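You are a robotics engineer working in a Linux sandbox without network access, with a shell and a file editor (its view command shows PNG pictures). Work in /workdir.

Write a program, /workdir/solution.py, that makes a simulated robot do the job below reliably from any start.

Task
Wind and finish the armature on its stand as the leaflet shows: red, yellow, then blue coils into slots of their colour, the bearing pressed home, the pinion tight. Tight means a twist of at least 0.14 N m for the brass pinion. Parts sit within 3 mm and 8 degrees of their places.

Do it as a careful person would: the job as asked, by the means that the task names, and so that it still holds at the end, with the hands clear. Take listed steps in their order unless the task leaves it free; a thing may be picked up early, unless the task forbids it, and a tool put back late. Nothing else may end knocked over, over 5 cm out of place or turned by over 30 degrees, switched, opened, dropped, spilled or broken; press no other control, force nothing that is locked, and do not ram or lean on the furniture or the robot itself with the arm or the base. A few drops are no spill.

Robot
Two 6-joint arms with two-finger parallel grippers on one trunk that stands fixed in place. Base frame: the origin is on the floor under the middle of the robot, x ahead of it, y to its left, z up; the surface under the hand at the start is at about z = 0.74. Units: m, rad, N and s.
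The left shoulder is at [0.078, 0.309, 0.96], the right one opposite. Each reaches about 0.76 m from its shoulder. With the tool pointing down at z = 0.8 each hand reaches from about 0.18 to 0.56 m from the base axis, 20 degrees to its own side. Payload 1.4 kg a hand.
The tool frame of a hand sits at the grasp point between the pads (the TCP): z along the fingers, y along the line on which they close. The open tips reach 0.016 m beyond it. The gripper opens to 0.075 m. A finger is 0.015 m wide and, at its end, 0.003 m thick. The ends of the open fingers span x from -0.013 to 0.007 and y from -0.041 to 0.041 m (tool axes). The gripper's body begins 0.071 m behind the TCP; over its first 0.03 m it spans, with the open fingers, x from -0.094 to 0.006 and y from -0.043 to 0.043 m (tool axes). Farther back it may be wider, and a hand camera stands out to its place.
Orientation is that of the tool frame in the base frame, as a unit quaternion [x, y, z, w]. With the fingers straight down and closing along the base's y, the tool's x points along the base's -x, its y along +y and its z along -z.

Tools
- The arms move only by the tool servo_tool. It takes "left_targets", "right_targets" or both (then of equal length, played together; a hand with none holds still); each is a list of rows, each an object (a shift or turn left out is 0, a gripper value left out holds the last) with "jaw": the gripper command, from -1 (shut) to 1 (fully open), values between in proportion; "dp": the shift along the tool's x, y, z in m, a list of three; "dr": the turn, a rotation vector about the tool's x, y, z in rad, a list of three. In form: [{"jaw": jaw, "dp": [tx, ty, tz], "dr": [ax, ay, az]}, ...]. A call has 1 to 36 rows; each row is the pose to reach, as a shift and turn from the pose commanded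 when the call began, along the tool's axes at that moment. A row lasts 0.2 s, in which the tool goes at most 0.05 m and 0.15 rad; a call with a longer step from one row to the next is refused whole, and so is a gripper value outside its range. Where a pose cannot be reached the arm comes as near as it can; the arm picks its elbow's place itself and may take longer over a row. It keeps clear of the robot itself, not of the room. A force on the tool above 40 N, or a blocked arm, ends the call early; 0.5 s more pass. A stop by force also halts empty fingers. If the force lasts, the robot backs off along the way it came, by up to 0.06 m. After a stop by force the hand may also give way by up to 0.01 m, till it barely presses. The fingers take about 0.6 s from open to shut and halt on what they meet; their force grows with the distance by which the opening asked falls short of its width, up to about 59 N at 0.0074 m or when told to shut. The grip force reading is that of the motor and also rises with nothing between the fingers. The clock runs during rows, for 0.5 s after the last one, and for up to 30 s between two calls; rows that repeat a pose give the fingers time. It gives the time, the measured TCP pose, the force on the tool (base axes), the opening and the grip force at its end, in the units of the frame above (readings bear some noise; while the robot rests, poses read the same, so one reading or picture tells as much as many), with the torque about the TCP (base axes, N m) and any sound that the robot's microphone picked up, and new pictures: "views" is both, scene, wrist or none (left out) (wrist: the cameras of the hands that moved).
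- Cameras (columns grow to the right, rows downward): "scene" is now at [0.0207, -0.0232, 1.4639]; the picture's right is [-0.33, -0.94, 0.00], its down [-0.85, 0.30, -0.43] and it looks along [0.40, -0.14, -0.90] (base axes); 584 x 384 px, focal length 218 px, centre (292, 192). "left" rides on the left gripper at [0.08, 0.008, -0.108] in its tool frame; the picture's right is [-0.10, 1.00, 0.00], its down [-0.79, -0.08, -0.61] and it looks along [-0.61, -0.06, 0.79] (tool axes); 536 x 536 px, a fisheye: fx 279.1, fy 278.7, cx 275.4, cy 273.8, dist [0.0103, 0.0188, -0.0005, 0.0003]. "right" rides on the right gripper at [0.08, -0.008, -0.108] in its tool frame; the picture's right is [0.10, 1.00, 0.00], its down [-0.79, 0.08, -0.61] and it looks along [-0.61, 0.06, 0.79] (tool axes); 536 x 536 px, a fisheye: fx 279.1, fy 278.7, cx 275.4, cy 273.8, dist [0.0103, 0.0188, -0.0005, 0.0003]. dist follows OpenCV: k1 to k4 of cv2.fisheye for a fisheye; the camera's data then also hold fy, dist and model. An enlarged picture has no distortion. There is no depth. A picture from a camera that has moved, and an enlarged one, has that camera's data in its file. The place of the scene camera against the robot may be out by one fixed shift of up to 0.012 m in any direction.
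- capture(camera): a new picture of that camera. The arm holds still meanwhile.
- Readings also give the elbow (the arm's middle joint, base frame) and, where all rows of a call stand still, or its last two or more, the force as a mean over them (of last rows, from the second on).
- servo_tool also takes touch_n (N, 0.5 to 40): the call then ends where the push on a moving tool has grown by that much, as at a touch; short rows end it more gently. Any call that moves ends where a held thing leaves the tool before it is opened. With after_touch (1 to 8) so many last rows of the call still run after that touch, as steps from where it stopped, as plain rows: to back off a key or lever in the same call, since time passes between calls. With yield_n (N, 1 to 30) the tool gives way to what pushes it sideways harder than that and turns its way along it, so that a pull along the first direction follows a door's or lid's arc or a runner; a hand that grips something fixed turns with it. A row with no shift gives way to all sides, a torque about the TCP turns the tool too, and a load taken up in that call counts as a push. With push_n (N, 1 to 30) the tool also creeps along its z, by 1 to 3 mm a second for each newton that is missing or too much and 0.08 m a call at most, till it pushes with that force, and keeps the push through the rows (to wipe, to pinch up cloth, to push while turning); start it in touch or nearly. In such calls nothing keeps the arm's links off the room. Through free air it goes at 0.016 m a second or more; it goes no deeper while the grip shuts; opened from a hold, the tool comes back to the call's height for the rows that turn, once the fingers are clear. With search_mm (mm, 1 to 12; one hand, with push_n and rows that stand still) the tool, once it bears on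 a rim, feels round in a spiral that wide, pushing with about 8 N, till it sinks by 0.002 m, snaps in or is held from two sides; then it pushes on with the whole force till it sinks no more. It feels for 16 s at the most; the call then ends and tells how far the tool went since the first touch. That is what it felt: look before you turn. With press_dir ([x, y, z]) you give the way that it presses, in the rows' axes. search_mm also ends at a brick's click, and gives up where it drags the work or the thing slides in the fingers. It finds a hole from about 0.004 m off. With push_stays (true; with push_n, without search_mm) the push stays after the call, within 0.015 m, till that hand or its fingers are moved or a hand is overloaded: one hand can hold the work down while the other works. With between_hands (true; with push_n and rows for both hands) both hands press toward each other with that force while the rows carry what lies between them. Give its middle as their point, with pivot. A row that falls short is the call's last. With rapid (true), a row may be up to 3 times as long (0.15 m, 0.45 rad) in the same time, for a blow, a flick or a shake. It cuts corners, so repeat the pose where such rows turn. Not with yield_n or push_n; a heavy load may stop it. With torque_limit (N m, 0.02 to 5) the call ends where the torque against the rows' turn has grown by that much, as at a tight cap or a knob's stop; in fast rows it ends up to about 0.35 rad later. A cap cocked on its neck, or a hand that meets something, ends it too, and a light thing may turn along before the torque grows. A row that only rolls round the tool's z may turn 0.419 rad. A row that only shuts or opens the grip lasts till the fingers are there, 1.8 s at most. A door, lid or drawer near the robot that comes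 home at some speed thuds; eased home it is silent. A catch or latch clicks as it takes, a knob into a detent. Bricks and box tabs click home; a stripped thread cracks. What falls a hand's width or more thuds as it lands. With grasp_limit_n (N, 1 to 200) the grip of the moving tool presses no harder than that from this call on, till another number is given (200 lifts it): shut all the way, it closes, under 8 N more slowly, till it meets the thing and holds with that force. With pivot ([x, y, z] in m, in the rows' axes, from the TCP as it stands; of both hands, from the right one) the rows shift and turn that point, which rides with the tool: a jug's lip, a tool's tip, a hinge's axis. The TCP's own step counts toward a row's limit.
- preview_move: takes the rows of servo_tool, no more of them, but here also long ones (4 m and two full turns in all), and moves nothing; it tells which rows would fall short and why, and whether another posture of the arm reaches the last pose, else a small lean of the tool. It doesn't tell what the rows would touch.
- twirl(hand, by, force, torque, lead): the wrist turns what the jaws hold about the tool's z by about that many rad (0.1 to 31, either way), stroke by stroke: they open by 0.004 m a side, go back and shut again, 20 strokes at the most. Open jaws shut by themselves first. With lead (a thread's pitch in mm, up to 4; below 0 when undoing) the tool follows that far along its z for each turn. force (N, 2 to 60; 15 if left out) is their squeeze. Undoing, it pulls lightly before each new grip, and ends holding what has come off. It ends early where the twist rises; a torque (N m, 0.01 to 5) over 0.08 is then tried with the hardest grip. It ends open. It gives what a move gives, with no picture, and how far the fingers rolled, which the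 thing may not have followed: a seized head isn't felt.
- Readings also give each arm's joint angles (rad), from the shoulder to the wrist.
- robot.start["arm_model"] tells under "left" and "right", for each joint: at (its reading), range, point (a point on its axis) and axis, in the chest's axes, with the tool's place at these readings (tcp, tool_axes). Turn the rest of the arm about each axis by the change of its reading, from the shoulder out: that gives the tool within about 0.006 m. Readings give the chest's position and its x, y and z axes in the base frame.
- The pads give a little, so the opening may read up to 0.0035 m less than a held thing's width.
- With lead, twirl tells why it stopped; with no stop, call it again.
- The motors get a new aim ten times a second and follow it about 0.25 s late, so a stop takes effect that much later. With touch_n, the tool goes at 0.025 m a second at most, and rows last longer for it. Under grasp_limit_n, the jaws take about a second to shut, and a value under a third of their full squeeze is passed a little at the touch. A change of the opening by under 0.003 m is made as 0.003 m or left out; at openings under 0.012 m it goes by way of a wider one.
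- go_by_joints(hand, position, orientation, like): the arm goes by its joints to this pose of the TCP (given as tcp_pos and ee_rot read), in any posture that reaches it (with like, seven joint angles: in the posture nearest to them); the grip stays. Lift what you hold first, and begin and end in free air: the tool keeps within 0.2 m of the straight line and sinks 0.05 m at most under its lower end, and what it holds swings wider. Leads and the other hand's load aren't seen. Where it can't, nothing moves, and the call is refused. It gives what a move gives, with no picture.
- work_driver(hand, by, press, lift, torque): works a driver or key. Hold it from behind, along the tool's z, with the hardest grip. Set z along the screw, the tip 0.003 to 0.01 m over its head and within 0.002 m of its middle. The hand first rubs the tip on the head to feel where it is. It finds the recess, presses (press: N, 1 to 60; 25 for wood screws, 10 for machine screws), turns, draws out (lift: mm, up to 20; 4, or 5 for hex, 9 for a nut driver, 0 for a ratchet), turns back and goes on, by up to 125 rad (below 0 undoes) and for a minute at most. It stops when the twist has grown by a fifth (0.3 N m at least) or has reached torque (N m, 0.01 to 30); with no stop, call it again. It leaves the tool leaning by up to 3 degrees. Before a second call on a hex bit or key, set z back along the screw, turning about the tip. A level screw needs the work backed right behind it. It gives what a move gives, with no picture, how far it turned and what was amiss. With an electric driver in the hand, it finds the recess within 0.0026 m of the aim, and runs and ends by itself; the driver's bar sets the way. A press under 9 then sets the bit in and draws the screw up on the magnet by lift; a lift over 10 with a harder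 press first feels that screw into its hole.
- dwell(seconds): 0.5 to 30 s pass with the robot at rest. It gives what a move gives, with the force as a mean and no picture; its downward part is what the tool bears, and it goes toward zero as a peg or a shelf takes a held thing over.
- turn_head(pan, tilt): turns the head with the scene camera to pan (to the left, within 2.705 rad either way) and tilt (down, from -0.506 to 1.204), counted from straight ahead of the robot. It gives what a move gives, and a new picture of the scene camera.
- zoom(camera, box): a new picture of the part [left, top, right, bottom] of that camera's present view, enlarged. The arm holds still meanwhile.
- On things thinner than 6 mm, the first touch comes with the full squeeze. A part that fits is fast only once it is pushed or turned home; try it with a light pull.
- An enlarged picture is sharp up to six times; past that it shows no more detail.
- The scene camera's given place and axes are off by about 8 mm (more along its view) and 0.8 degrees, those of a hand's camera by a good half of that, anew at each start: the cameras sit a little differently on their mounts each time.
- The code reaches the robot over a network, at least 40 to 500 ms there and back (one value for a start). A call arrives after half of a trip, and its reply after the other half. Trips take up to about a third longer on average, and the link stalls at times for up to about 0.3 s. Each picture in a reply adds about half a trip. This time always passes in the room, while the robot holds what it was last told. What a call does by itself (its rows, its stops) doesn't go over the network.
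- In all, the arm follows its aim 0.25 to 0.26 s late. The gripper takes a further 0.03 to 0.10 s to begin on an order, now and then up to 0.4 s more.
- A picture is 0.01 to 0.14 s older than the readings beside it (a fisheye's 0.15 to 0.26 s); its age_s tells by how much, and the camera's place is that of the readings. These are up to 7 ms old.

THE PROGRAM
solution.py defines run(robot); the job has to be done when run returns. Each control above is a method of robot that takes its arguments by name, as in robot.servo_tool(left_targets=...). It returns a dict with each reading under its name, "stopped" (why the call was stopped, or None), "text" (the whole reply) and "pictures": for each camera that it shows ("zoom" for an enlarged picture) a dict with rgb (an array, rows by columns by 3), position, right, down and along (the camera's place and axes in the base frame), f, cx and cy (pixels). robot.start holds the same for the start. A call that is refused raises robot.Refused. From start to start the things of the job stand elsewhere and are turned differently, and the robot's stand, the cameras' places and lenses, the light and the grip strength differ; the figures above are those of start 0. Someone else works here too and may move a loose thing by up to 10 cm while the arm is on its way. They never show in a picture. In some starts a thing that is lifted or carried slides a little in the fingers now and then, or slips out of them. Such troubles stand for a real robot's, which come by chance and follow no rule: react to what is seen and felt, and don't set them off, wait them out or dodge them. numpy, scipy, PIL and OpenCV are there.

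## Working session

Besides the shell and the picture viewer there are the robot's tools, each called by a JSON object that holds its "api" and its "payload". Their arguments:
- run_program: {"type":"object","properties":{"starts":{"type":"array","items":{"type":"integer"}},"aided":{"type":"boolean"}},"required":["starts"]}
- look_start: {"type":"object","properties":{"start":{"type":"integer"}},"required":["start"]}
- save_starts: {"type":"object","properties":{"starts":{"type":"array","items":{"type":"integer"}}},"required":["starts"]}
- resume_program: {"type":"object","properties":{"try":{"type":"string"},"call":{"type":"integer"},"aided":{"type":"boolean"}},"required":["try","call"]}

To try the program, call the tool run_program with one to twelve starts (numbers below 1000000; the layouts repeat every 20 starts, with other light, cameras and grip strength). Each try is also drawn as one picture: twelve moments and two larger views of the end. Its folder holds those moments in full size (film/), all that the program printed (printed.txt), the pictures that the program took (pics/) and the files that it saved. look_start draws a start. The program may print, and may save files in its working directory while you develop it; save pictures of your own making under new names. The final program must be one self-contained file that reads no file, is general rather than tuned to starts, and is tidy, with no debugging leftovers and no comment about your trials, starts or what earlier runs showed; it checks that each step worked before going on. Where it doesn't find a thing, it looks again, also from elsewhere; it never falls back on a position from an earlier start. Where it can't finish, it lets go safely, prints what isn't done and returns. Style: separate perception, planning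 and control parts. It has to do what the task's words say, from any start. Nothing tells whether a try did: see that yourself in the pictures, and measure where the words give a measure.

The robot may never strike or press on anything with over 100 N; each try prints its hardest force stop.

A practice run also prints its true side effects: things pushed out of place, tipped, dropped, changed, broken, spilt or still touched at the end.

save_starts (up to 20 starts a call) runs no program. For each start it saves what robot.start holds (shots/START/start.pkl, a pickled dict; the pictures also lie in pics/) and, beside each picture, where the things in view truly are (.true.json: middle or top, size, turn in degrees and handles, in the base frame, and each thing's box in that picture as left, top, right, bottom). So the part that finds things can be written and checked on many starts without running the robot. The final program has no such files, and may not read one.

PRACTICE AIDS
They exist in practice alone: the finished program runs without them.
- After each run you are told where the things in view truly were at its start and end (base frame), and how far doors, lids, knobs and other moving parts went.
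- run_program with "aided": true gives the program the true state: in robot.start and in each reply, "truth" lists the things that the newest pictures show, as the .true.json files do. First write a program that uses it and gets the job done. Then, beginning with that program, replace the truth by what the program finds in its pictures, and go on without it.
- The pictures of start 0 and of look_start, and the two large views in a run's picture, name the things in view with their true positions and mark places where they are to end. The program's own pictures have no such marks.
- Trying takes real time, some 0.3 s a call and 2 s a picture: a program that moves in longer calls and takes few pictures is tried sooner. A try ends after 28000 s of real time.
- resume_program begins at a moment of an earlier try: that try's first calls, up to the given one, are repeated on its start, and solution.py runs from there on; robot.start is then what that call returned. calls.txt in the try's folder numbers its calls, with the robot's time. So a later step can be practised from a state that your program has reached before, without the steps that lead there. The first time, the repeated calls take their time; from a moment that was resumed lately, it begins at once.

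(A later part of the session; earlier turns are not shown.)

{"api": "run_program", "payload": {"starts": [3,4,5,6,7,8,9,10,11,12,13,14]}}

```text
start 3: the program ran to its end; ended at 972 s after 489 calls; force stops 0; side effects: none; picture: runs/040_start3/film.png
truly, at the start (base frame, m): unwound core middle [0.53, -0.26, 0.828], turned -70.0 degrees; red sleeved coil middle [0.495, 0.038, 0.768], turned 0.0 degrees; red sleeved coil middle [0.495, 0.08, 0.768], turned 0.0 degrees; yellow sleeved coil middle [0.495, 0.122, 0.772], turned 0.0 degrees; yellow sleeved coil middle [0.495, 0.164, 0.772], turned 0.0 degrees; blue sleeved coil middle [0.495, 0.206, 0.776], turned 0.0 degrees; blue sleeved coil middle [0.495, 0.248, 0.776], turned 0.0 degrees; binding band middle [0.549, -0.379, 0.746], turned -127.0 degrees; shaft collar middle [0.322, -0.123, 0.744], turned -88.0 degrees; cooling fan middle [0.375, -0.262, 0.745], turned -71.0 degrees; ball bearing middle [0.364, -0.346, 0.744], turned -111.0 degrees; brass pinion middle [0.625, -0.439, 0.749], turned -65.0 degrees
truly, at the end (base frame, m): unwound core middle [0.455, -0.1, 0.832], turned -92.0 degrees; red sleeved coil middle [0.463, -0.101, 0.834], turned -92.0 degrees; red sleeved coil middle [0.447, -0.1, 0.834], turned 87.0 degrees; yellow sleeved coil middle [0.459, -0.093, 0.838], turned -33.0 degrees; yellow sleeved coil middle [0.45, -0.107, 0.838], turned 148.0 degrees; blue sleeved coil middle [0.451, -0.093, 0.842], turned 27.0 degrees; binding band middle [0.455, -0.1, 0.852], turned -93.0 degrees; shaft collar middle [0.455, -0.1, 0.879], turned -96.0 degrees; cooling fan middle [0.455, -0.1, 0.887], turned -53.0 degrees; ball bearing middle [0.455, -0.1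, 0.897], turned -78.0 degrees; brass pinion middle [0.455, -0.1, 0.91], turned -26.0 degrees
[355]    [355] heard snap

start 4: the program ran to its end; ended at 735 s after 411 calls; force stops 0; side effects: none; picture: runs/040_start4/film.png
truly, at the start (base frame, m): unwound core middle [0.53, -0.26, 0.828], turned -70.0 degrees; red sleeved coil middle [0.495, 0.038, 0.768], turned 0.0 degrees; red sleeved coil middle [0.495, 0.08, 0.768], turned 0.0 degrees; yellow sleeved coil middle [0.495, 0.122, 0.772], turned 0.0 degrees; yellow sleeved coil middle [0.495, 0.164, 0.772], turned 0.0 degrees; blue sleeved coil middle [0.495, 0.206, 0.776], turned 0.0 degrees; blue sleeved coil middle [0.495, 0.248, 0.776], turned 0.0 degrees; binding band middle [0.541, -0.409, 0.746], turned -100.0 degrees; shaft collar middle [0.538, -0.157, 0.744], turned -71.0 degrees; cooling fan middle [0.43, -0.308, 0.745], turned -55.0 degrees; ball bearing middle [0.393, -0.427, 0.744], turned -59.0 degrees; brass pinion middle [0.404, -0.488, 0.749], turned -106.0 degrees
truly, at the end (base frame, m): unwound core middle [0.455, -0.1, 0.832], turned -90.0 degrees; red sleeved coil middle [0.463, -0.101, 0.834], turned -90.0 degrees; red sleeved coil middle [0.446, -0.1, 0.834], turned 91.0 degrees; yellow sleeved coil middle [0.458, -0.093, 0.838], turned -29.0 degrees; yellow sleeved coil middle [0.451, -0.108, 0.838], turned 150.0 degrees; blue sleeved coil middle [0.451, -0.093, 0.842], turned 31.0 degrees; binding band middle [0.456, -0.099, 0.852], turned -60.0 degrees; shaft collar middle [0.455, -0.1, 0.879], turned -74.0 degrees; cooling fan middle [0.455, -0.1, 0.887], turned -27.0 degrees; ball bearing middle [0.455, -0.1, 0.897], turned -11.0 degrees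; brass pinion middle [0.394, -0.503, 0.753], turned -34.0 degrees
[352]    [352] heard snap
[365]    [365] STOPPED stopped in row 9 (right hand): the held thing left the tool; the commanded pose is now the measured one
[365] trying again: stopped in row 9 (right hand): the held thing left the tool; the commanded pose is now the measured one
[373] trying again: the pinion is not seen where it should be
[381] trying again: the pinion is not seen where it should be
[389] trying again: the pinion is not seen where it should be
[397] trying again: the pinion is not seen where it should be
[405] trying again: the pinion is not seen where it should be
[411] stopped, since it went amiss too often; not done: the pinion

start 5: the program ran to its end; ended at 1036 s after 485 calls; force stops 0; side effects: none; picture: runs/040_start5/film.png
truly, at the start (base frame, m): unwound core middle [0.53, -0.26, 0.828], turned -70.0 degrees; red sleeved coil middle [0.495, 0.038, 0.768], turned 0.0 degrees; red sleeved coil middle [0.495, 0.08, 0.768], turned 0.0 degrees; yellow sleeved coil middle [0.495, 0.122, 0.772], turned 0.0 degrees; yellow sleeved coil middle [0.495, 0.164, 0.772], turned 0.0 degrees; blue sleeved coil middle [0.495, 0.206, 0.776], turned 0.0 degrees; blue sleeved coil middle [0.495, 0.248, 0.776], turned 0.0 degrees; binding band middle [0.515, -0.349, 0.746], turned -82.0 degrees; shaft collar middle [0.564, -0.095, 0.744], turned -79.0 degrees; cooling fan middle [0.346, -0.284, 0.745], turned -125.0 degrees; ball bearing middle [0.494, -0.441, 0.744], turned -101.0 degrees; brass pinion middle [0.637, -0.397, 0.749], turned -63.0 degrees
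truly, at the end (base frame, m): unwound core middle [0.455, -0.1, 0.832], turned -92.0 degrees; red sleeved coil middle [0.463, -0.101, 0.834], turned -92.0 degrees; red sleeved coil middle [0.447, -0.099, 0.834], turned 88.0 degrees; yellow sleeved coil middle [0.46, -0.093, 0.838], turned -32.0 degrees; yellow sleeved coil middle [0.451, -0.107, 0.838], turned 148.0 degrees; binding band middle [0.455, -0.101, 0.852], turned -53.0 degrees; shaft collar middle [0.455, -0.1, 0.879], turned -90.0 degrees; cooling fan middle [0.455, -0.1, 0.887], turned -105.0 degrees; ball bearing middle [0.455, -0.1, 0.897], turned -61.0 degrees; brass pinion middle [0.455, -0.1, 0.91], turned -31.0 degrees
[347]    [347] heard snap

start 6: the program ran to its end; ended at 997 s after 470 calls; force stops 0; side effects: none; picture: runs/040_start6/film.png
truly, at the start (base frame, m): unwound core middle [0.53, -0.26, 0.828], turned -70.0 degrees; red sleeved coil middle [0.495, 0.038, 0.768], turned 0.0 degrees; red sleeved coil middle [0.495, 0.08, 0.768], turned 0.0 degrees; yellow sleeved coil middle [0.495, 0.122, 0.772], turned 0.0 degrees; yellow sleeved coil middle [0.495, 0.164, 0.772], turned 0.0 degrees; blue sleeved coil middle [0.495, 0.206, 0.776], turned 0.0 degrees; blue sleeved coil middle [0.495, 0.248, 0.776], turned 0.0 degrees; binding band middle [0.599, -0.396, 0.746], turned -108.0 degrees; shaft collar middle [0.41, -0.208, 0.744], turned -62.0 degrees; cooling fan middle [0.422, -0.284, 0.745], turned -93.0 degrees; ball bearing middle [0.487, -0.417, 0.744], turned -91.0 degrees; brass pinion middle [0.427, -0.394, 0.749], turned -96.0 degrees; leaflet middle [0.767, -0.096, 0.873], turned -77.0 degrees
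truly, at the end (base frame, m): unwound core middle [0.455, -0.1, 0.832], turned -92.0 degrees; red sleeved coil middle [0.463, -0.101, 0.834], turned -92.0 degrees; red sleeved coil middle [0.447, -0.1, 0.834], turned 88.0 degrees; yellow sleeved coil middle [0.46, -0.093, 0.838], turned -32.0 degrees; yellow sleeved coil middle [0.451, -0.108, 0.838], turned 147.0 degrees; blue sleeved coil middle [0.451, -0.093, 0.842], turned 28.0 degrees; binding band middle [0.456, -0.1, 0.852], turned -73.0 degrees; shaft collar middle [0.455, -0.1, 0.879], turned -52.0 degrees; cooling fan middle [0.455, -0.101, 0.887], turned -70.0 degrees; ball bearing middle [0.455, -0.1, 0.897], turned -53.0 degrees; brass pinion middle [0.455, -0.1, 0.91], turned -58.0 degrees
[343]    [343] heard snap

start 7: the program ran to its end; ended at 1144 s after 543 calls; force stops 0; side effects: none; picture: runs/040_start7/film.png
truly, at the start (base frame, m): unwound core middle [0.53, -0.26, 0.828], turned -70.0 degrees; red sleeved coil middle [0.495, 0.038, 0.768], turned 0.0 degrees; red sleeved coil middle [0.495, 0.08, 0.768], turned 0.0 degrees; yellow sleeved coil middle [0.495, 0.122, 0.772], turned 0.0 degrees; yellow sleeved coil middle [0.495, 0.164, 0.772], turned 0.0 degrees; blue sleeved coil middle [0.495, 0.206, 0.776], turned 0.0 degrees; blue sleeved coil middle [0.495, 0.248, 0.776], turned 0.0 degrees; binding band middle [0.532, -0.362, 0.746], turned -102.0 degrees; shaft collar middle [0.539, -0.086, 0.744], turned -115.0 degrees; cooling fan middle [0.407, -0.361, 0.745], turned -97.0 degrees; ball bearing middle [0.353, -0.274, 0.744], turned -58.0 degrees; brass pinion middle [0.543, -0.446, 0.749], turned -125.0 degrees
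truly, at the end (base frame, m): unwound core middle [0.455, -0.1, 0.833], turned -92.0 degrees; red sleeved coil middle [0.447, -0.1, 0.834], turned 88.0 degrees; red sleeved coil middle [0.463, -0.1, 0.834], turned -92.0 degrees; yellow sleeved coil middle [0.459, -0.093, 0.838], turned -33.0 degrees; yellow sleeved coil middle [0.451, -0.107, 0.838], turned 148.0 degrees; blue sleeved coil middle [0.452, -0.093, 0.842], turned 28.0 degrees; binding band middle [0.456, -0.1, 0.852], turned -70.0 degrees; shaft collar middle [0.455, -0.1, 0.879], turned -147.0 degrees; cooling fan middle [0.456, -0.101, 0.887], turned -66.0 degrees; ball bearing middle [0.455, -0.1, 0.897], turned -37.0 degrees; brass pinion middle [0.456, -0.1, 0.91], turned -80.0 degrees
[384]    [384] heard snap
[392] trying again: the pinion is not seen where it should be

start 8: the program ran to its end; ended at 1080 s after 530 calls; force stops 0; side effects: none; picture: runs/040_start8/film.png
truly, at the start (base frame, m): unwound core middle [0.53, -0.26, 0.828], turned -70.0 degrees; red sleeved coil middle [0.495, 0.038, 0.768], turned 0.0 degrees; red sleeved coil middle [0.495, 0.08, 0.768], turned 0.0 degrees; yellow sleeved coil middle [0.495, 0.122, 0.772], turned 0.0 degrees; yellow sleeved coil middle [0.495, 0.164, 0.772], turned 0.0 degrees; blue sleeved coil middle [0.495, 0.206, 0.776], turned 0.0 degrees; blue sleeved coil middle [0.495, 0.248, 0.776], turned 0.0 degrees; binding band middle [0.553, -0.417, 0.746], turned -102.0 degrees; shaft collar middle [0.425, -0.26, 0.744], turned -102.0 degrees; cooling fan middle [0.466, -0.359, 0.745], turned -99.0 degrees; ball bearing middle [0.399, -0.395, 0.744], turned -106.0 degrees; brass pinion middle [0.39, -0.478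, 0.749], turned -79.0 degrees
truly, at the end (base frame, m): unwound core middle [0.455, -0.1, 0.833], turned -92.0 degrees; red sleeved coil middle [0.463, -0.101, 0.834], turned -92.0 degrees; red sleeved coil middle [0.446, -0.099, 0.834], turned 88.0 degrees; yellow sleeved coil middle [0.459, -0.093, 0.838], turned -33.0 degrees; yellow sleeved coil middle [0.45, -0.107, 0.838], turned 148.0 degrees; blue sleeved coil middle [0.45, -0.093, 0.842], turned 27.0 degrees; blue sleeved coil middle [0.458, -0.108, 0.842], turned -152.0 degrees; binding band middle [0.454, -0.1, 0.852], turned -65.0 degrees; shaft collar middle [0.454, -0.1, 0.879], turned -84.0 degrees; cooling fan middle [0.454, -0.1, 0.887], turned -66.0 degrees; ball bearing middle [0.454, -0.1, 0.897], turned -67.0 degrees; brass pinion middle [0.454, -0.1, 0.91], turned -27.0 degrees
[394]    [394] heard snap

start 9: the program ran to its end; ended at 1004 s after 525 calls; force stops 0; side effects: none; picture: runs/040_start9/film.png
truly, at the start (base frame, m): unwound core middle [0.53, -0.26, 0.828], turned -70.0 degrees; red sleeved coil middle [0.495, 0.038, 0.768], turned 0.0 degrees; red sleeved coil middle [0.495, 0.08, 0.768], turned 0.0 degrees; yellow sleeved coil middle [0.495, 0.122, 0.772], turned 0.0 degrees; yellow sleeved coil middle [0.495, 0.164, 0.772], turned 0.0 degrees; blue sleeved coil middle [0.495, 0.206, 0.776], turned 0.0 degrees; blue sleeved coil middle [0.495, 0.248, 0.776], turned 0.0 degrees; binding band middle [0.503, -0.37, 0.746], turned -67.0 degrees; shaft collar middle [0.326, -0.098, 0.744], turned -69.0 degrees; cooling fan middle [0.369, -0.202, 0.745], turned -83.0 degrees; ball bearing middle [0.363, -0.336, 0.744], turned -124.0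 degrees; brass pinion middle [0.432, -0.417, 0.749], turned -91.0 degrees; leaflet middle [0.729, -0.167, 0.873], turned -92.0 degrees
truly, at the end (base frame, m): unwound core middle [0.455, -0.1, 0.833], turned -92.0 degrees; red sleeved coil middle [0.463, -0.101, 0.834], turned -92.0 degrees; red sleeved coil middle [0.446, -0.1, 0.834], turned 88.0 degrees; yellow sleeved coil middle [0.459, -0.093, 0.838], turned -33.0 degrees; yellow sleeved coil middle [0.45, -0.107, 0.838], turned 147.0 degrees; blue sleeved coil middle [0.451, -0.093, 0.842], turned 28.0 degrees; binding band middle [0.455, -0.1, 0.852], turned -33.0 degrees; shaft collar middle [0.454, -0.1, 0.879], turned -82.0 degrees; cooling fan middle [0.454, -0.1, 0.887], turned -76.0 degrees; ball bearing middle [0.454, -0.1, 0.897], turned -93.0 degrees; brass pinion middle [0.454, -0.1, 0.91], turned -49.0 degrees
[399]    [399] heard snap

start 10: the program ran to its end; ended at 1081 s after 480 calls; force stops 0; side effects: none; picture: runs/040_start10/film.png
truly, at the start (base frame, m): unwound core middle [0.53, -0.26, 0.828], turned -70.0 degrees; red sleeved coil middle [0.495, 0.038, 0.768], turned 0.0 degrees; red sleeved coil middle [0.495, 0.08, 0.768], turned 0.0 degrees; yellow sleeved coil middle [0.495, 0.122, 0.772], turned 0.0 degrees; yellow sleeved coil middle [0.495, 0.164, 0.772], turned 0.0 degrees; blue sleeved coil middle [0.495, 0.206, 0.776], turned 0.0 degrees; blue sleeved coil middle [0.495, 0.248, 0.776], turned 0.0 degrees; binding band middle [0.58, -0.379, 0.746], turned -107.0 degrees; shaft collar middle [0.339, -0.178, 0.744], turned -84.0 degrees; cooling fan middle [0.345, -0.312, 0.745], turned -93.0 degrees; ball bearing middle [0.451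, -0.388, 0.744], turned -116.0 degrees; brass pinion middle [0.459, -0.444, 0.749], turned -66.0 degrees; leaflet middle [0.766, -0.164, 0.873], turned -90.0 degrees
truly, at the end (base frame, m): unwound core middle [0.455, -0.1, 0.833], turned -92.0 degrees; red sleeved coil middle [0.463, -0.101, 0.834], turned -92.0 degrees; red sleeved coil middle [0.447, -0.1, 0.834], turned 88.0 degrees; yellow sleeved coil middle [0.459, -0.093, 0.838], turned -33.0 degrees; yellow sleeved coil middle [0.45, -0.107, 0.838], turned 148.0 degrees; blue sleeved coil middle [0.459, -0.108, 0.842], turned -152.0 degrees; binding band middle [0.456, -0.1, 0.852], turned -74.0 degrees; shaft collar middle [0.455, -0.1, 0.879], turned -82.0 degrees; cooling fan middle [0.455, -0.1, 0.887], turned -65.0 degrees; ball bearing middle [0.455, -0.1, 0.897], turned -79.0 degrees; brass pinion middle [0.455, -0.1, 0.91], turned -21.0 degrees
[356]    [356] heard snap

start 11: the program ran to its end; ended at 290 s after 128 calls; force stops 0; side effects: none; picture: runs/040_start11/film.png
truly, at the start (base frame, m): unwound core middle [0.53, -0.26, 0.828], turned -70.0 degrees; red sleeved coil middle [0.495, 0.038, 0.768], turned 0.0 degrees; red sleeved coil middle [0.495, 0.08, 0.768], turned 0.0 degrees; yellow sleeved coil middle [0.495, 0.122, 0.772], turned 0.0 degrees; yellow sleeved coil middle [0.495, 0.164, 0.772], turned 0.0 degrees; blue sleeved coil middle [0.495, 0.206, 0.776], turned 0.0 degrees; blue sleeved coil middle [0.495, 0.248, 0.776], turned 0.0 degrees; binding band middle [0.574, -0.359, 0.746], turned -66.0 degrees; shaft collar middle [0.449, -0.243, 0.744], turned -119.0 degrees; cooling fan middle [0.381, -0.338, 0.745], turned -123.0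 degrees; ball bearing middle [0.368, -0.421, 0.744], turned -119.0 degrees; brass pinion middle [0.549, -0.46, 0.749], turned -84.0 degrees
truly, at the end (base frame, m): unwound core middle [0.455, -0.1, 0.832], turned -90.0 degrees; red sleeved coil middle [0.464, -0.1, 0.834], turned -90.0 degrees; red sleeved coil middle [0.447, -0.1, 0.834], turned 90.0 degrees; yellow sleeved coil middle [0.597, -0.022, 0.744], turned -33.0 degrees; yellow sleeved coil middle [0.495, 0.164, 0.772], turned 0.0 degrees; blue sleeved coil middle [0.495, 0.206, 0.776], turned 0.0 degrees; blue sleeved coil middle [0.495, 0.248, 0.776], turned 0.0 degrees; binding band middle [0.574, -0.359, 0.746], turned -66.0 degrees; shaft collar middle [0.449, -0.243, 0.744], turned -119.0 degrees; cooling fan middle [0.381, -0.338, 0.745], turned -123.0 degrees; ball bearing middle [0.368, -0.421, 0.744], turned -119.0 degrees; brass pinion middle [0.549, -0.46, 0.749], turned -84.0 degrees
[106]    [106] STOPPED stopped in row 21 (right hand): the held thing left the tool; the commanded pose is now the measured one
[106]    [106] heard thud
[106] trying again: stopped in row 21 (right hand): the held thing left the tool; the commanded pose is now the measured one
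[124] stopped, since a yellow coil is missing; not done: the yellow coils, the blue coils, the band, the collar, the fan, the bearing, the pinion

start 12: the program ran to its end; ended at 226 s after 94 calls; force stops 0; side effects: none; picture: runs/040_start12/film.png
truly, at the start (base frame, m): unwound core middle [0.53, -0.26, 0.828], turned -70.0 degrees; red sleeved coil middle [0.495, 0.038, 0.768], turned 0.0 degrees; red sleeved coil middle [0.495, 0.08, 0.768], turned 0.0 degrees; yellow sleeved coil middle [0.495, 0.122, 0.772], turned 0.0 degrees; yellow sleeved coil middle [0.495, 0.164, 0.772], turned 0.0 degrees; blue sleeved coil middle [0.495, 0.206, 0.776], turned 0.0 degrees; blue sleeved coil middle [0.495, 0.248, 0.776], turned 0.0 degrees; binding band middle [0.516, -0.43, 0.746], turned -85.0 degrees; shaft collar middle [0.553, -0.149, 0.744], turned -63.0 degrees; cooling fan middle [0.374, -0.207, 0.745], turned -99.0 degrees; ball bearing middle [0.447, -0.406, 0.744], turned -114.0 degrees; brass pinion middle [0.597, -0.431, 0.749], turned -122.0 degrees
truly, at the end (base frame, m): unwound core middle [0.458, -0.097, 0.833], turned -90.0 degrees; red sleeved coil middle [0.466, -0.097, 0.834], turned -90.0 degrees; red sleeved coil middle [0.45, -0.097, 0.835], turned 91.0 degrees; yellow sleeved coil middle [0.495, 0.122, 0.772], turned 0.0 degrees; yellow sleeved coil middle [0.495, 0.164, 0.772], turned 0.0 degrees; blue sleeved coil middle [0.495, 0.206, 0.776], turned 0.0 degrees; blue sleeved coil middle [0.495, 0.248, 0.776], turned 0.0 degrees; binding band middle [0.516, -0.43, 0.746], turned -85.0 degrees; shaft collar middle [0.553, -0.149, 0.744], turned -63.0 degrees; cooling fan middle [0.374, -0.207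, 0.745], turned -99.0 degrees; ball bearing middle [0.447, -0.406, 0.744], turned -114.0 degrees; brass pinion middle [0.597, -0.431, 0.749], turned -122.0 degrees
[89] stopped, since no hand can bring a yellow coil to its slots; not done: the yellow coils, the blue coils, the band, the collar, the fan, the bearing, the pinion

start 13: the program ran to its end; ended at 1055 s after 532 calls; force stops 0; side effects: none; picture: runs/040_start13/film.png
truly, at the start (base frame, m): unwound core middle [0.53, -0.26, 0.828], turned -70.0 degrees; red sleeved coil middle [0.495, 0.038, 0.768], turned 0.0 degrees; red sleeved coil middle [0.495, 0.08, 0.768], turned 0.0 degrees; yellow sleeved coil middle [0.495, 0.122, 0.772], turned 0.0 degrees; yellow sleeved coil middle [0.495, 0.164, 0.772], turned 0.0 degrees; blue sleeved coil middle [0.495, 0.206, 0.776], turned 0.0 degrees; blue sleeved coil middle [0.495, 0.248, 0.776], turned 0.0 degrees; binding band middle [0.427, -0.281, 0.746], turned -76.0 degrees; shaft collar middle [0.566, -0.095, 0.744], turned -121.0 degrees; cooling fan middle [0.344, -0.271, 0.745], turned -98.0 degrees; ball bearing middle [0.342, -0.33, 0.744], turned -109.0 degrees; brass pinion middle [0.524, -0.485, 0.749], turned -59.0 degrees
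truly, at the end (base frame, m): unwound core middle [0.455, -0.1, 0.833], turned -92.0 degrees; red sleeved coil middle [0.463, -0.1, 0.834], turned -92.0 degrees; red sleeved coil middle [0.447, -0.099, 0.834], turned 88.0 degrees; yellow sleeved coil middle [0.459, -0.092, 0.838], turned -32.0 degrees; yellow sleeved coil middle [0.45, -0.107, 0.838], turned 148.0 degrees; blue sleeved coil middle [0.451, -0.092, 0.842], turned 28.0 degrees; binding band middle [0.456, -0.099, 0.852], turned -50.0 degrees; shaft collar middle [0.455, -0.099, 0.879], turned -134.0 degrees; cooling fan middle [0.455, -0.1, 0.887], turned -63.0 degrees; ball bearing middle [0.455, -0.099, 0.897], turned -77.0 degrees; brass pinion middle [0.455, -0.099, 0.91], turned -11.0 degrees
[411]    [411] heard snap

start 14: the program ran to its end; ended at 1183 s after 584 calls; force stops 0; side effects: none; picture: runs/040_start14/film.png
truly, at the start (base frame, m): unwound core middle [0.53, -0.26, 0.828], turned -70.0 degrees; red sleeved coil middle [0.495, 0.038, 0.768], turned 0.0 degrees; red sleeved coil middle [0.495, 0.08, 0.768], turned 0.0 degrees; yellow sleeved coil middle [0.495, 0.122, 0.772], turned 0.0 degrees; yellow sleeved coil middle [0.495, 0.164, 0.772], turned 0.0 degrees; blue sleeved coil middle [0.495, 0.206, 0.776], turned 0.0 degrees; blue sleeved coil middle [0.495, 0.248, 0.776], turned 0.0 degrees; binding band middle [0.593, -0.359, 0.746], turned -102.0 degrees; shaft collar middle [0.363, -0.149, 0.744], turned -115.0 degrees; cooling fan middle [0.436, -0.306, 0.745], turned -73.0 degrees; ball bearing middle [0.483, -0.426, 0.744], turned -80.0 degrees; brass pinion middle [0.409, -0.406, 0.749], turned -129.0 degrees
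truly, at the end (base frame, m): unwound core middle [0.455, -0.1, 0.833], turned -92.0 degrees; red sleeved coil middle [0.463, -0.101, 0.834], turned -92.0 degrees; red sleeved coil middle [0.446, -0.1, 0.834], turned 88.0 degrees; yellow sleeved coil middle [0.459, -0.093, 0.838], turned -32.0 degrees; yellow sleeved coil middle [0.451, -0.108, 0.838], turned 147.0 degrees; blue sleeved coil middle [0.451, -0.093, 0.842], turned 28.0 degrees; blue sleeved coil middle [0.459, -0.108, 0.842], turned -153.0 degrees; binding band middle [0.455, -0.1, 0.852], turned -66.0 degrees; shaft collar middle [0.455, -0.1, 0.879], turned -118.0 degrees; cooling fan middle [0.455, -0.1, 0.887], turned -48.0 degrees; ball bearing middle [0.455, -0.1, 0.897], turned -39.0 degrees; brass pinion middle [0.455, -0.1, 0.91], turned -106.0 degrees
[246] trying again: the band is not seen where it should be
[399]    [399] heard snap
```

```bash
cd /workdir; ls; wc -l src/*.py; ls dev; ls runs 2>/dev/null | tail -20
```

```text
__pycache__
build.sh
dev
mont.py
pics
runs
shots
solution.py
src
start0
view
   13 src/00_head.py
   86 src/10_geometry.py
  294 src/20_fit.py
  228 src/30_shapes.py
  132 src/40_find.py
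   71 src/50_kinematics.py
  100 src/55_plan.py
  177 src/57_grasps.py
  216 src/60_arm.py
  122 src/65_hand.py
   86 src/70_bench.py
  407 src/80_job.py
 1932 total
an10.py
an20.py
an3.py
an7.py
an8.py
an9.py
base0.py
cal.py
cal1.py
cal2.py
cal3.py
cal4.py
cal5.py
cal6.py
cal7.py
cal8.py
corefr.pkl
dbg.py
dv.py
e1.py
e10.py
e11.py
e12.py
e13.py
e14.py
e15.py
e16.py
e17.py
e18.py
e19.py
e2.py
e20.py
e21.py
e22.py
e23.py
e24.py
e25.py
e26.py
e27.py
e3.py
e4.py
e5.py
e6.py
e7.py
e8.py
e9.py
enum1.py
enum2.py
fits.py
full.py
kin0.py
moves.py
nop.py
rackfr.pkl
rescale.py
src_031
standfr.pkl
sumlog.py
t.py
t_find.py
t_plan.py
034_start0
035_start0
036_start0
037_start0
038_start0
039_start0
039_start1
039_start2
040_start10
040_start11
040_start12
040_start13
040_start14
040_start3
040_start4
040_start5
040_start6
040_start7
040_start8
040_start9
```

```bash
cd /workdir; cat src/80_job.py
```

```text
# ======================================================================================
# The job: what the hands' cameras see of the work
# ======================================================================================

def seen(name, view, shape, guess, leeway, reach, least=0.4):
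    fit = locate(view, shape, guess, leeway, reach)
    if fit.share < least:
        raise Mishap(f"the {name} is not seen where it should be")
    return fit.pose


def levelled(frame, height):
    """The frame set upright about the point at this height on its axis."""
    return upright(apply(frame, height * Z) - height * Z, heading_of(frame))


def cover(ring, height):
    """The cylinder, in millimetres, that a ring at this height hides."""
    return ring.radius / MM, height / MM, (height + ring.height) / MM


def see_held(hand, name, view, shape, headings=(0,)):
    """Learns how a thing lies in the fingers, in which it may have slid, or tipped about the pads."""
    pads, best = pose(apply(hand.tool, 0.7 * TIP)), None
    for tip in np.array([0, 8, -8, 16, -16, 24, -24]) * DEG:
        guess = nudged(pads, np.r_[ORIGIN, tip * hand.tool[:3, 1]]) @ inverse(pads) @ hand.held
        starts = [slide_onto(view, shape, guess @ upright(ORIGIN, turn), 0.008 if tip else 0.004) for turn in headings]
        fit = locate(view, shape, max(starts, key=lambda match: match[1])[0], spread(3, 4, 3), 0.002)
        best = fit if best is None or fit.share > best.share else best
        if best.share > 0.55:
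            break
    log("  in hand %.2f" % best.share, show(difference(best.pose, hand.held)))  #dev
    if best.share < 0.25:
        raise Mishap(f"the {name} is not seen in the fingers")
    hand.grasp = inverse(best.pose) @ hand.tool


# ======================================================================================
# The job: its steps
# ======================================================================================

class Job:
    def __init__(self, robot):
        self.bench = Bench(robot)
        self.hands = self.left, self.right = [Hand(robot, side, self.bench.obstacles) for side in ("left", "right")]
        self.loose, self.mouths = [CORE, *RINGS], {name: coil_mouths(name) for name in COIL_COLOURS}
        self.fitted = []

    def steps(self):
        return ([("looking over the bench", self.prepare), ("the core in its stand", self.mount_core)]
                + [(f"the {name} coils", partial(self.wind, name)) for name in COIL_COLOURS]
                + [(f"the {ring.name}", partial(self.fit_ring, ring)) for ring in RINGS])

    def persist(self, step):
        """Does a step; after a mishap it lets go, looks over the bench and takes the step up anew."""
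        for _ in range(6):
            try:
                return step()
            except Mishap as mishap:
                print("trying again:", mishap)
                self.stand_clear()
                self.look_again()
        raise Unfinished("it went amiss too often")

    def stand_clear(self):
        for hand in self.hands:
            hand.withdraw()

    def use(self, hand):
        for other in self.hands:
            if other is not hand:
                other.park()
        return hand

    def look_again(self):
        bench = self.bench
        for thing in self.loose:
            bench.forget(thing.name)
        bench.survey(self.loose)
        if any(self.mouths.values()) and not bench.survey([RACK]):
            bench.survey_coils()

    def find(self, thing):
        """Where a thing stands; what the head does not see is sought with the hands' cameras."""
        bench = self.bench
        if thing.name not in bench.places:
            self.stand_clear()
            bench.survey([thing])
        for x, y in SEARCH_TILES:
            hand = self.left if y > 0 else self.right
            if thing.name in bench.places:
                return bench.places[thing.name]
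            with suppress(Unfinished):
                self.use(hand).go(vantage(hand.kinematics, np.array([x, y, BENCH])))
                bench.survey([thing], hand.look, [(x, y)], 0.13)
        raise Unfinished(f"the {thing.name} is nowhere to be seen")

    def prepare(self):
        bench = self.bench
        for hand in self.hands:
            hand.park()
        bench.turn_head()
        bench.note_leaflet()
        bench.survey((STAND, RACK, CORE))
        for thing in (STAND, RACK, CORE):
            self.find(thing)
        bench.survey_coils()
        bench.survey(RINGS)
        bench.forget("unseen")
        for hand, landmarks in ((self.left, (STAND, RACK)), (self.right, (STAND, CORE))):
            self.calibrate(self.use(hand), landmarks)

    def calibrate(self, hand, landmarks):
        """Brings a hand's readings into line with what the head has seen."""
        for thing, reach in zip(landmarks, (0.04, 0.015)):
            known = self.find(thing)
            bearing = hand.kinematics.bearing(known[:3, 3])
            tip = np.r_[known[:2, 3], 0.90 if thing is CORE else 0.84] - 0.05 * radial(bearing)
            hand.go(nearest_pose(hand.kinematics, hand_at(tip, bearing, 20 * DEG)))
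            if thing is landmarks[0] and not hand.find_fingers():
                log("FINGERS NOT FOUND")  #dev
                pass
            view = hand.look(known[:3, 3], thing.radius + reach + (0.075 if thing is RACK else 0.012))
            rough = locate(view, thing.shape, known, spread(25, 6, 6), reach).pose
            rough = fit_shape([view], thing.shape, known, spread(25, 6, 6), 8 * MM, rough).pose
            found = seen(thing.name, view, thing.shape, rough, spread(25, 6, 6), 0.004, 0.3)
            log("  calibrate", hand.side, thing.name, show(difference(found, known)))  #dev
            hand.calibrate(found, known)

    def mount_core(self):
        bench, core, stand = self.bench, self.find(CORE), self.find(STAND)
        hand, grasp, way_round = plan_core(self.hands, core, shifted(stand, SEAT * Z))
        log("--- core", hand.side, round(facing(core @ grasp) / DEG), round(facing(stand @ way_round @ grasp) / DEG))  #dev
        self.use(hand).go(shifted(core @ grasp, 0.045 * Z), hand.OPEN)
        for height in (0.02, 0):
            core = seen("core", hand.look(core[:3, 3] - 0.01 * Z, 0.042), core_shape, core, spread(8, 1.5, 2), 0.008)
            hand.slide(shifted(core @ grasp, height * Z))
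        hand.grip("core", 60 * MM, 40)
        bench.forget("core")
        hand.lift(grasp, CORE_POINTS, 0.06, CORE_WEIGHT)
        hand.go(shifted(stand @ way_round @ grasp, (SEAT + 0.055) * Z))
        for height in (0.045, -0.004):
            stand = seen("stand", hand.look(stand[:3, 3] + 0.03 * Z, 0.1), stand_shape, stand, spread(8, 1.5, 2), 0.012)
            see_held(hand, "core", hand.look(hand.tool[:3, 3], 0.042), core_shape)
            hand.slide(shifted(levelled(stand, 0.03) @ way_round @ hand.grasp, (SEAT + height) * Z), learn=0)
        hand.release(hand.OPEN)
        seat = shifted(stand, SEAT * Z) @ way_round
        core = seen("core", hand.look(hand.tool[:3, 3], 0.042), core_shape, seat, spread(5, 2, 2), 0.008)
        off = difference(core, seat)
        log("  core seated", show(off))  #dev
        if off[2] > 1.5 * MM or norm(off[3:5]) > 2 * DEG or abs(off[5]) > 6 * DEG:
            raise Mishap("the core does not sit in its stand")
        bench.note(CORE, shifted(bench.places["stand"], SEAT * Z))
        self.loose.remove(CORE)
        hand.rise(0.03)

    def wind(self, name):
        mouths = self.mouths[name]
        if sum(coil[0] == name for coil in self.bench.coils.values()) < len(mouths):
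            hand = self.hover(0.045)
            mouths[:] = [mouth for mouth in mouths if not self.coil_is_home(hand, name, self.bench.places["core"], mouth)]
        while mouths:
            carry, k = plan_winding(self.hands, self.bench, name, mouths)
            log("---", name, carry.place, carry.into, k, carry.hand.side, round(180 - lean_of(carry.grasp) / DEG), "%.1f" % carry.score)  #dev
            hand = self.use(carry.hand)
            self.take_coil(hand, carry.place, carry.grasp)
            if carry.into:
                self.rack_coil(hand, name, *carry.into)
            else:
                self.insert_coil(hand, name, mouths[k])
                del mouths[k]
            hand.rise(0.03)

    def hover(self, height):
        """Brings a hand to where it sees the armature, its fingertips at this height over the slots."""
        core = self.bench.places["core"][:3, 3]
        hand = min(self.hands, key=lambda hand: norm(hand.kinematics.points[0] - core))
        bearing = hand.kinematics.bearing(core)
        self.use(hand).go(nearest_pose(hand.kinematics, hand_at(core + height * Z, bearing, 15 * DEG)), hand.OPEN)
        return hand

    def take_coil(self, hand, place, grasp):
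        name, bow = self.bench.coils[place]
        coil, middle = self.bench.places["rack"] @ in_rack(place, bow), COIL_HEIGHTS[name] * MM - 0.015
        hand.go(shifted(coil @ grasp, 0.035 * Z), COIL_OPENING)
        for height, reach in ((0.012, 0.012), (0, 0.004)):
            coil = seen("coil", hand.look(apply(coil, middle * Z), 0.045), racked_coil(name), coil, spread(8, 3, 3), reach)
            hand.slide(shifted(coil @ grasp, height * Z))
        rep(hand, coil @ grasp, "  at coil")  #dev
        hand.grip("coil", COIL_WIDTH, 20)
        self.bench.forget(place)
        hand.lift(grasp, coil_points(name), 0.03)

    def enter_coil(self, hand, name, shape, target, mouth, depth):
        """Lowers the held coil's legs into the holes at this pose of a target; returns the target's pose."""
        def sight(hidden=0.0):
            nonlocal target
            view = hand.look(((target @ mouth)[:3, 3] + apply(hand.held, COIL_HEIGHTS[name] * MM * Z)) / 2, 0.052)
            target = seen("coil's place", view, shape, target, spread(8, 1.5, 2), 0.008)
            see_held(hand, "coil", view, partial(coil_shape, name, hidden / MM))
            log("  coil in mouth", show(difference(inverse(target @ mouth) @ hand.held, np.eye(4))))  #dev
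            return shifted(target @ mouth @ hand.grasp, 6 * MM * Z)

        hand.go(target @ mouth @ COIL_HOVER @ hand.grasp)
        hand.slide(shifted(sight(), 0.018 * Z))
        for _ in range(4):
            hand.line_up(sight, lambda: inverse(hand.grasp)[:3, 3], 1.0 * MM)
            hand.slide(shifted(target @ mouth @ hand.grasp, -depth * Z), learn=0)
            sight(depth)
            if (inverse(target @ mouth) @ hand.held)[2, 3] < -0.4 * depth:
                hand.release(COIL_OPENING)
                return target
            hand.rise(0.012)
        raise Mishap(f"the {name} coil does not go into its holes")

    def insert_coil(self, hand, name, mouth):
        core = self.enter_coil(hand, name, wound_core(name), self.bench.places["core"], mouth, COIL_ENTRY)
        self.bench.obstacles.post("coils", core[:3, 3], (25, (SEAT - COIL_DEPTH) / MM + COIL_HEIGHTS[name]))
        if not self.coil_is_home(hand, name, core, mouth):
            raise Mishap(f"the {name} coil is not down in its slots")

    def coil_is_home(self, hand, name, core, mouth):
        view = hand.look(core[:3, 3] + 0.005 * Z, 0.042)
        core = seen("core", view, wound_core(name), core, spread(6, 1, 1), 0.008)
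        coil = locate(view, partial(coil_shape, name, COIL_DEPTH / MM), core @ mouth @ pose(-COIL_DEPTH * Z), spread((1, 1, 8), 2, 2), 0.006)
        off = difference(inverse(core @ mouth) @ coil.pose, pose(-COIL_DEPTH * Z))
        log("  coil seated %.2f" % coil.share, show(off))  #dev
        return coil.share > 0.3 and off[2] < 3.5 * MM and norm(off[:2]) < 4 * MM

    def rack_coil(self, hand, name, place, bow):
        empty = set(range(len(RACK_PLACES))) - set(self.bench.coils)
        self.enter_coil(hand, name, partial(rack_shape, empty), self.bench.places["rack"], rack_mouth(place, bow), 12 * MM)
        self.bench.note_coil(place, name, bow)

    def fit_ring(self, ring):
        hand, core = None, self.bench.places["core"]
        if ring.name not in self.bench.places:
            hand = self.hover(0.085)
            if self.see_on_shaft(hand, core, ring, RING_SEATS[ring], False)[1] is None:
                hand = None
        if hand is None:
            hand, tilt, on_bench, at_shaft = plan_ring(self.hands, ring, self.find(ring), core)
            log("---", ring.name, hand.side, round(tilt / DEG), round(on_bench / DEG), round(at_shaft / DEG))  #dev
            self.take_ring(self.use(hand), ring, tilt, on_bench)
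            core = self.lower_ring(hand, ring, at_shaft)
            hand.release(ring_opening(ring))
        core, height = self.see_on_shaft(hand, core, ring, RING_RESTS[ring] - 2 * MM)
        self.bench.obstacles.post(f"fitted {ring.name}", self.bench.places["core"][:3, 3], (ring.radius / MM, (SEAT + height + ring.height) / MM))
        if height > RING_RESTS[ring]:
            raise Mishap(f"the {ring.name} has not gone down the shaft")
        if ring is BEARING:
            self.press_home(hand, core, ring, height)
        if ring is PINION:
            hand = self.screw_tight(hand, core, ring, height)
        self.loose.remove(ring)
        self.fitted.append(cover(ring, RING_SEATS[ring]))
        hand.rise(0.04)

    def take_ring(self, hand, ring, tilt, heading):
        frame, opening = self.bench.places[ring.name], ring_opening(ring)
        tool = lambda height: hand_at(frame[:3, 3] + (RING_GRIPS[ring] + height) * Z, heading, tilt)
        hand.go(tool(0.035), opening)
        for height, reach in ((0.012, 0.016), (0, 0.005)):
            view = hand.look(frame[:3, 3] + ring.height / 2 * Z, ring.radius * 1.1 + reach)
            frame = seen(ring.name, view, ring.shape, ring.best_heading(view, frame, reach)[0], spread(6, 1, 5), 0.002)
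            log("  ring at", mm(frame[:3, 3]), "%.1f" % (lean_of(frame) / DEG))  #dev
            hand.settle(tool(height), 1.2 * MM + height)
        rep(hand, tool(0), "  at ring")  #dev
        middle = apply(inverse(hand.tool), frame[:3, 3]) * (1, 0, 1)
        grasp = inverse(upright(apply(hand.tool, middle), heading_of(frame))) @ hand.tool
        hand.grip(ring.name, 2 * ring.radius, 15 if ring is BAND else 35)
        self.bench.forget(ring.name)
        hand.lift(grasp, rings((ring.radius, 0), (ring.radius, ring.height), count=12), 0.03)
        see_held(hand, ring.name, hand.look(hand.held[:3, 3], max(0.024, 1.2 * ring.radius)), ring.shape, ring.headings)

    def see_armature(self, hand, core, ring, height=None):
        """The armature's pose and a close picture of the ring at this height on it, or else in the fingers."""
        near = hand.held[:3, 3] if height is None else apply(core, (height + ring.height / 2) * Z)
        wide, close = hand.look(apply(core, 0.025 * Z), 0.055), hand.look(near, max(0.024, 1.25 * ring.radius))
        if height is None:
            see_held(hand, ring.name, close, ring.shape, ring.headings)
            height = (inverse(core) @ hand.held)[2, 3]
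        shape = partial(armature_shape, self.fitted + [cover(ring, height)])
        rough = seen("armature", wide, shape, core, spread(6, 0.5, 2), 0.008, 0.3)
        return fit_shape([wide, close], shape, core, spread(6, 0.5, 2), 0.7 * MM, rough).pose, close

    def see_on_shaft(self, hand, core, ring, height, needed=True):
        """The armature's pose and the height of a ring on it, which is sought round about this height."""
        core, close = self.see_armature(hand, core, ring, height)
        shape, guess = partial(on_shaft, ring.shape), core @ pose(height * Z)
        starts = [slide_onto(close, shape, guess @ upright(rise * Z, turn), 0.002)
                  for rise in np.arange(-6, 15, 2) * MM for turn in ring.headings]
        fit = locate(close, shape, max(starts, key=lambda match: match[1])[0], spread(3, 0.5, 5), 0.002)
        height = (inverse(core) @ fit.pose)[2, 3]
        log("  on shaft %.2f" % fit.share, mm((inverse(core) @ fit.pose)[:3, 3]), "core", show(difference(core, self.bench.places["core"])))  #dev
        if fit.share < 0.35 and needed:
            raise Mishap(f"the {ring.name} is not seen on the shaft")
        return core, height if fit.share >= 0.35 else None

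    def lower_ring(self, hand, ring, heading):
        """Brings the held ring down over the shaft, lining it up above each place where that widens."""
        core = self.bench.places["core"]
        hand.go(over(core, 0.082, hand.grasp, heading))
        core, _ = self.see_armature(hand, core, ring)
        for entry, tolerance in RING_GATES[ring]:
            hand.slide(over(core, entry + 4.5 * MM, hand.grasp, facing(hand.tool)))
            core = self.pass_gate(hand, ring, core, entry, tolerance)
            hand.source = None
        hand.slide(over(core, RING_DROPS[ring], hand.grasp, facing(hand.tool)), learn=0)
        return core

    def pass_gate(self, hand, ring, core, entry, tolerance):
        """Eases the held ring down past this height; where it catches, it tries a little to either side."""
        for offset in np.array([0, 0, 0.6, -0.6, 1.2, -1.2]) * MM:
            core, gap = self.aim_ring(hand, ring, core, entry, offset * radial(facing(hand.tool)), tolerance)
            for _ in range(2):
                if gap > -1.5 * MM:
                    hand.dip(hand.held[:3, 3], gap + 3.5 * MM)
                    core, _ = self.see_armature(hand, core, ring)
                    gap = (inverse(core) @ hand.held)[2, 3] - entry
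                    log("  dipped", mm((inverse(core) @ hand.held)[:3, 3]), "gap %.1f" % (gap / MM), "lean", np.degrees(core[:2, 2]))  #dev
            if gap < -1.5 * MM:
                return core
            hand.dip(hand.held[:3, 3], -5 * MM)
        raise Mishap(f"the {ring.name} does not go over the shaft")

    def aim_ring(self, hand, ring, core, entry, offset, tolerance):
        """Holds the ring where a dip of the arm lands it on the axis; returns the armature's pose and the gap."""
        for _ in range(8):
            core, _ = self.see_armature(hand, core, ring)
            bottom, on_core = hand.held[:3, 3], inverse(core) @ hand.held
            gap = on_core[2, 3] - entry
            landing = hand.kinematics.forward(hand.dipped(bottom, gap)) @ inverse(hand.grasp)
            miss = apply(core, entry * Z) + offset - landing[:3, 3]
            log("  on core", mm(on_core[:3, 3]), "tip %.1f" % (lean_of(on_core) / DEG), "gap %.1f miss" % (gap / MM), mm(miss), "lean", np.degrees(core[:2, 2]))  #dev
            if gap < -1.5 * MM:
                return core, gap
            if lean_of(on_core) > 3 * DEG or norm(miss[:2]) > 4 * MM or not 1 * MM < gap < 8 * MM:
                hand.slide(over(core, entry + 4.5 * MM, hand.grasp, facing(hand.tool)))
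            elif norm(miss[:2]) > tolerance:
                hand.trim(bottom, miss, tolerance)
            else:
                return core, gap
        raise Mishap(f"the {ring.name} does not come to rest over the shaft")

    def press_home(self, hand, core, ring, height):
        """Presses a ring down with the fingertips' corners, one at each side of the shaft."""
        for force in (24, 28, 32, 35):
            axes, top = hand_axes(facing(hand.tool), 10 * DEG), apply(core, (height + ring.height) * Z)
            goal = pose(top + 3.5 * MM * Z - axes @ CORNER, axes)
            hand.set_jaw(ring_opening(ring), 3)
            hand.settle(goal, 1.5 * MM)
            hand.line_up(lambda: goal, lambda: CORNER, 0.8 * MM)
            hand.set_jaw(12.5 * MM, 3)
            corner = apply(hand.tool, CORNER)
            hand.dip(corner, corner[2] - top[2] + 3 * MM)
            snapped = hand.push(force)
            log("  pushed", force, mm(apply(hand.tool, CORNER) - top), hand.force)  #dev
            hand.dip(corner, -6 * MM)
            hand.set_jaw(ring_opening(ring), 3)
            core, height = self.see_on_shaft(hand, core, ring, height)
            if height < RING_SEATS[ring] + (1.2 if snapped else 0.6 if force > 30 else 0) * MM:
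                return
        raise Mishap(f"the {ring.name} does not go home")

    def screw_tight(self, hand, core, ring, height):
        """Runs a ring down its thread under a light grip, then turns it under a hard one till it is tight."""
        tip = lambda: apply(core, (height + 7 * MM) * Z)
        turner, first, last = plan_strokes(self.hands, tip())
        if turner is not hand:
            hand.rise(0.04)
            hand = self.use(turner)
            hand.go(hand_at(tip() + 0.025 * Z, (first + last) / 2, SCREW_TILT), SCREW_OPENING)
            core, height = self.see_on_shaft(hand, core, ring, height)
        hand.settle(hand_at(tip(), facing(hand.tool), SCREW_TILT), 1.5 * MM)
        before = np.inf
        for _ in range(int(12 * np.pi / (first - last))):
            hand.swing(apply(hand.tool, TIP), first - facing(hand.tool))
            core, height = self.see_on_shaft(hand, core, ring, height)
            goal = hand_at(tip(), first, SCREW_TILT)
            log("  tip off", mm(apply(hand.tool, TIP) - tip()))  #dev
            hand.line_up(lambda: goal, lambda: TIP, 1.5 * MM, 2.5 * MM)
            if height < RING_SEATS[ring] + (1.2 if height > before - 0.1 * MM else 0.3) * MM:
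                hand.grip(ring.name, 2 * ring.radius, 55)
                tight = hand.twist(apply(hand.tool, TIP), last - first, TIGHT)
            else:
                hand.grip(ring.name, 2 * ring.radius, 10)
                hand.swing(apply(hand.tool, TIP), last - first)
                tight = False
            hand.release(SCREW_OPENING)
            if tight:
                return hand
            before = height
        raise Mishap(f"the {ring.name} does not come tight")


def run(robot):
    job = Job(robot)
    steps = job.steps()
    try:
        while steps:
            job.persist(steps[0][1])
            steps.pop(0)
    except (Unfinished, robot.Refused) as reason:
        print(f"stopped, since {reason}; not done: {', '.join(name for name, _ in steps)}")
    with suppress(Unfinished, robot.Refused):
        job.stand_clear()
```

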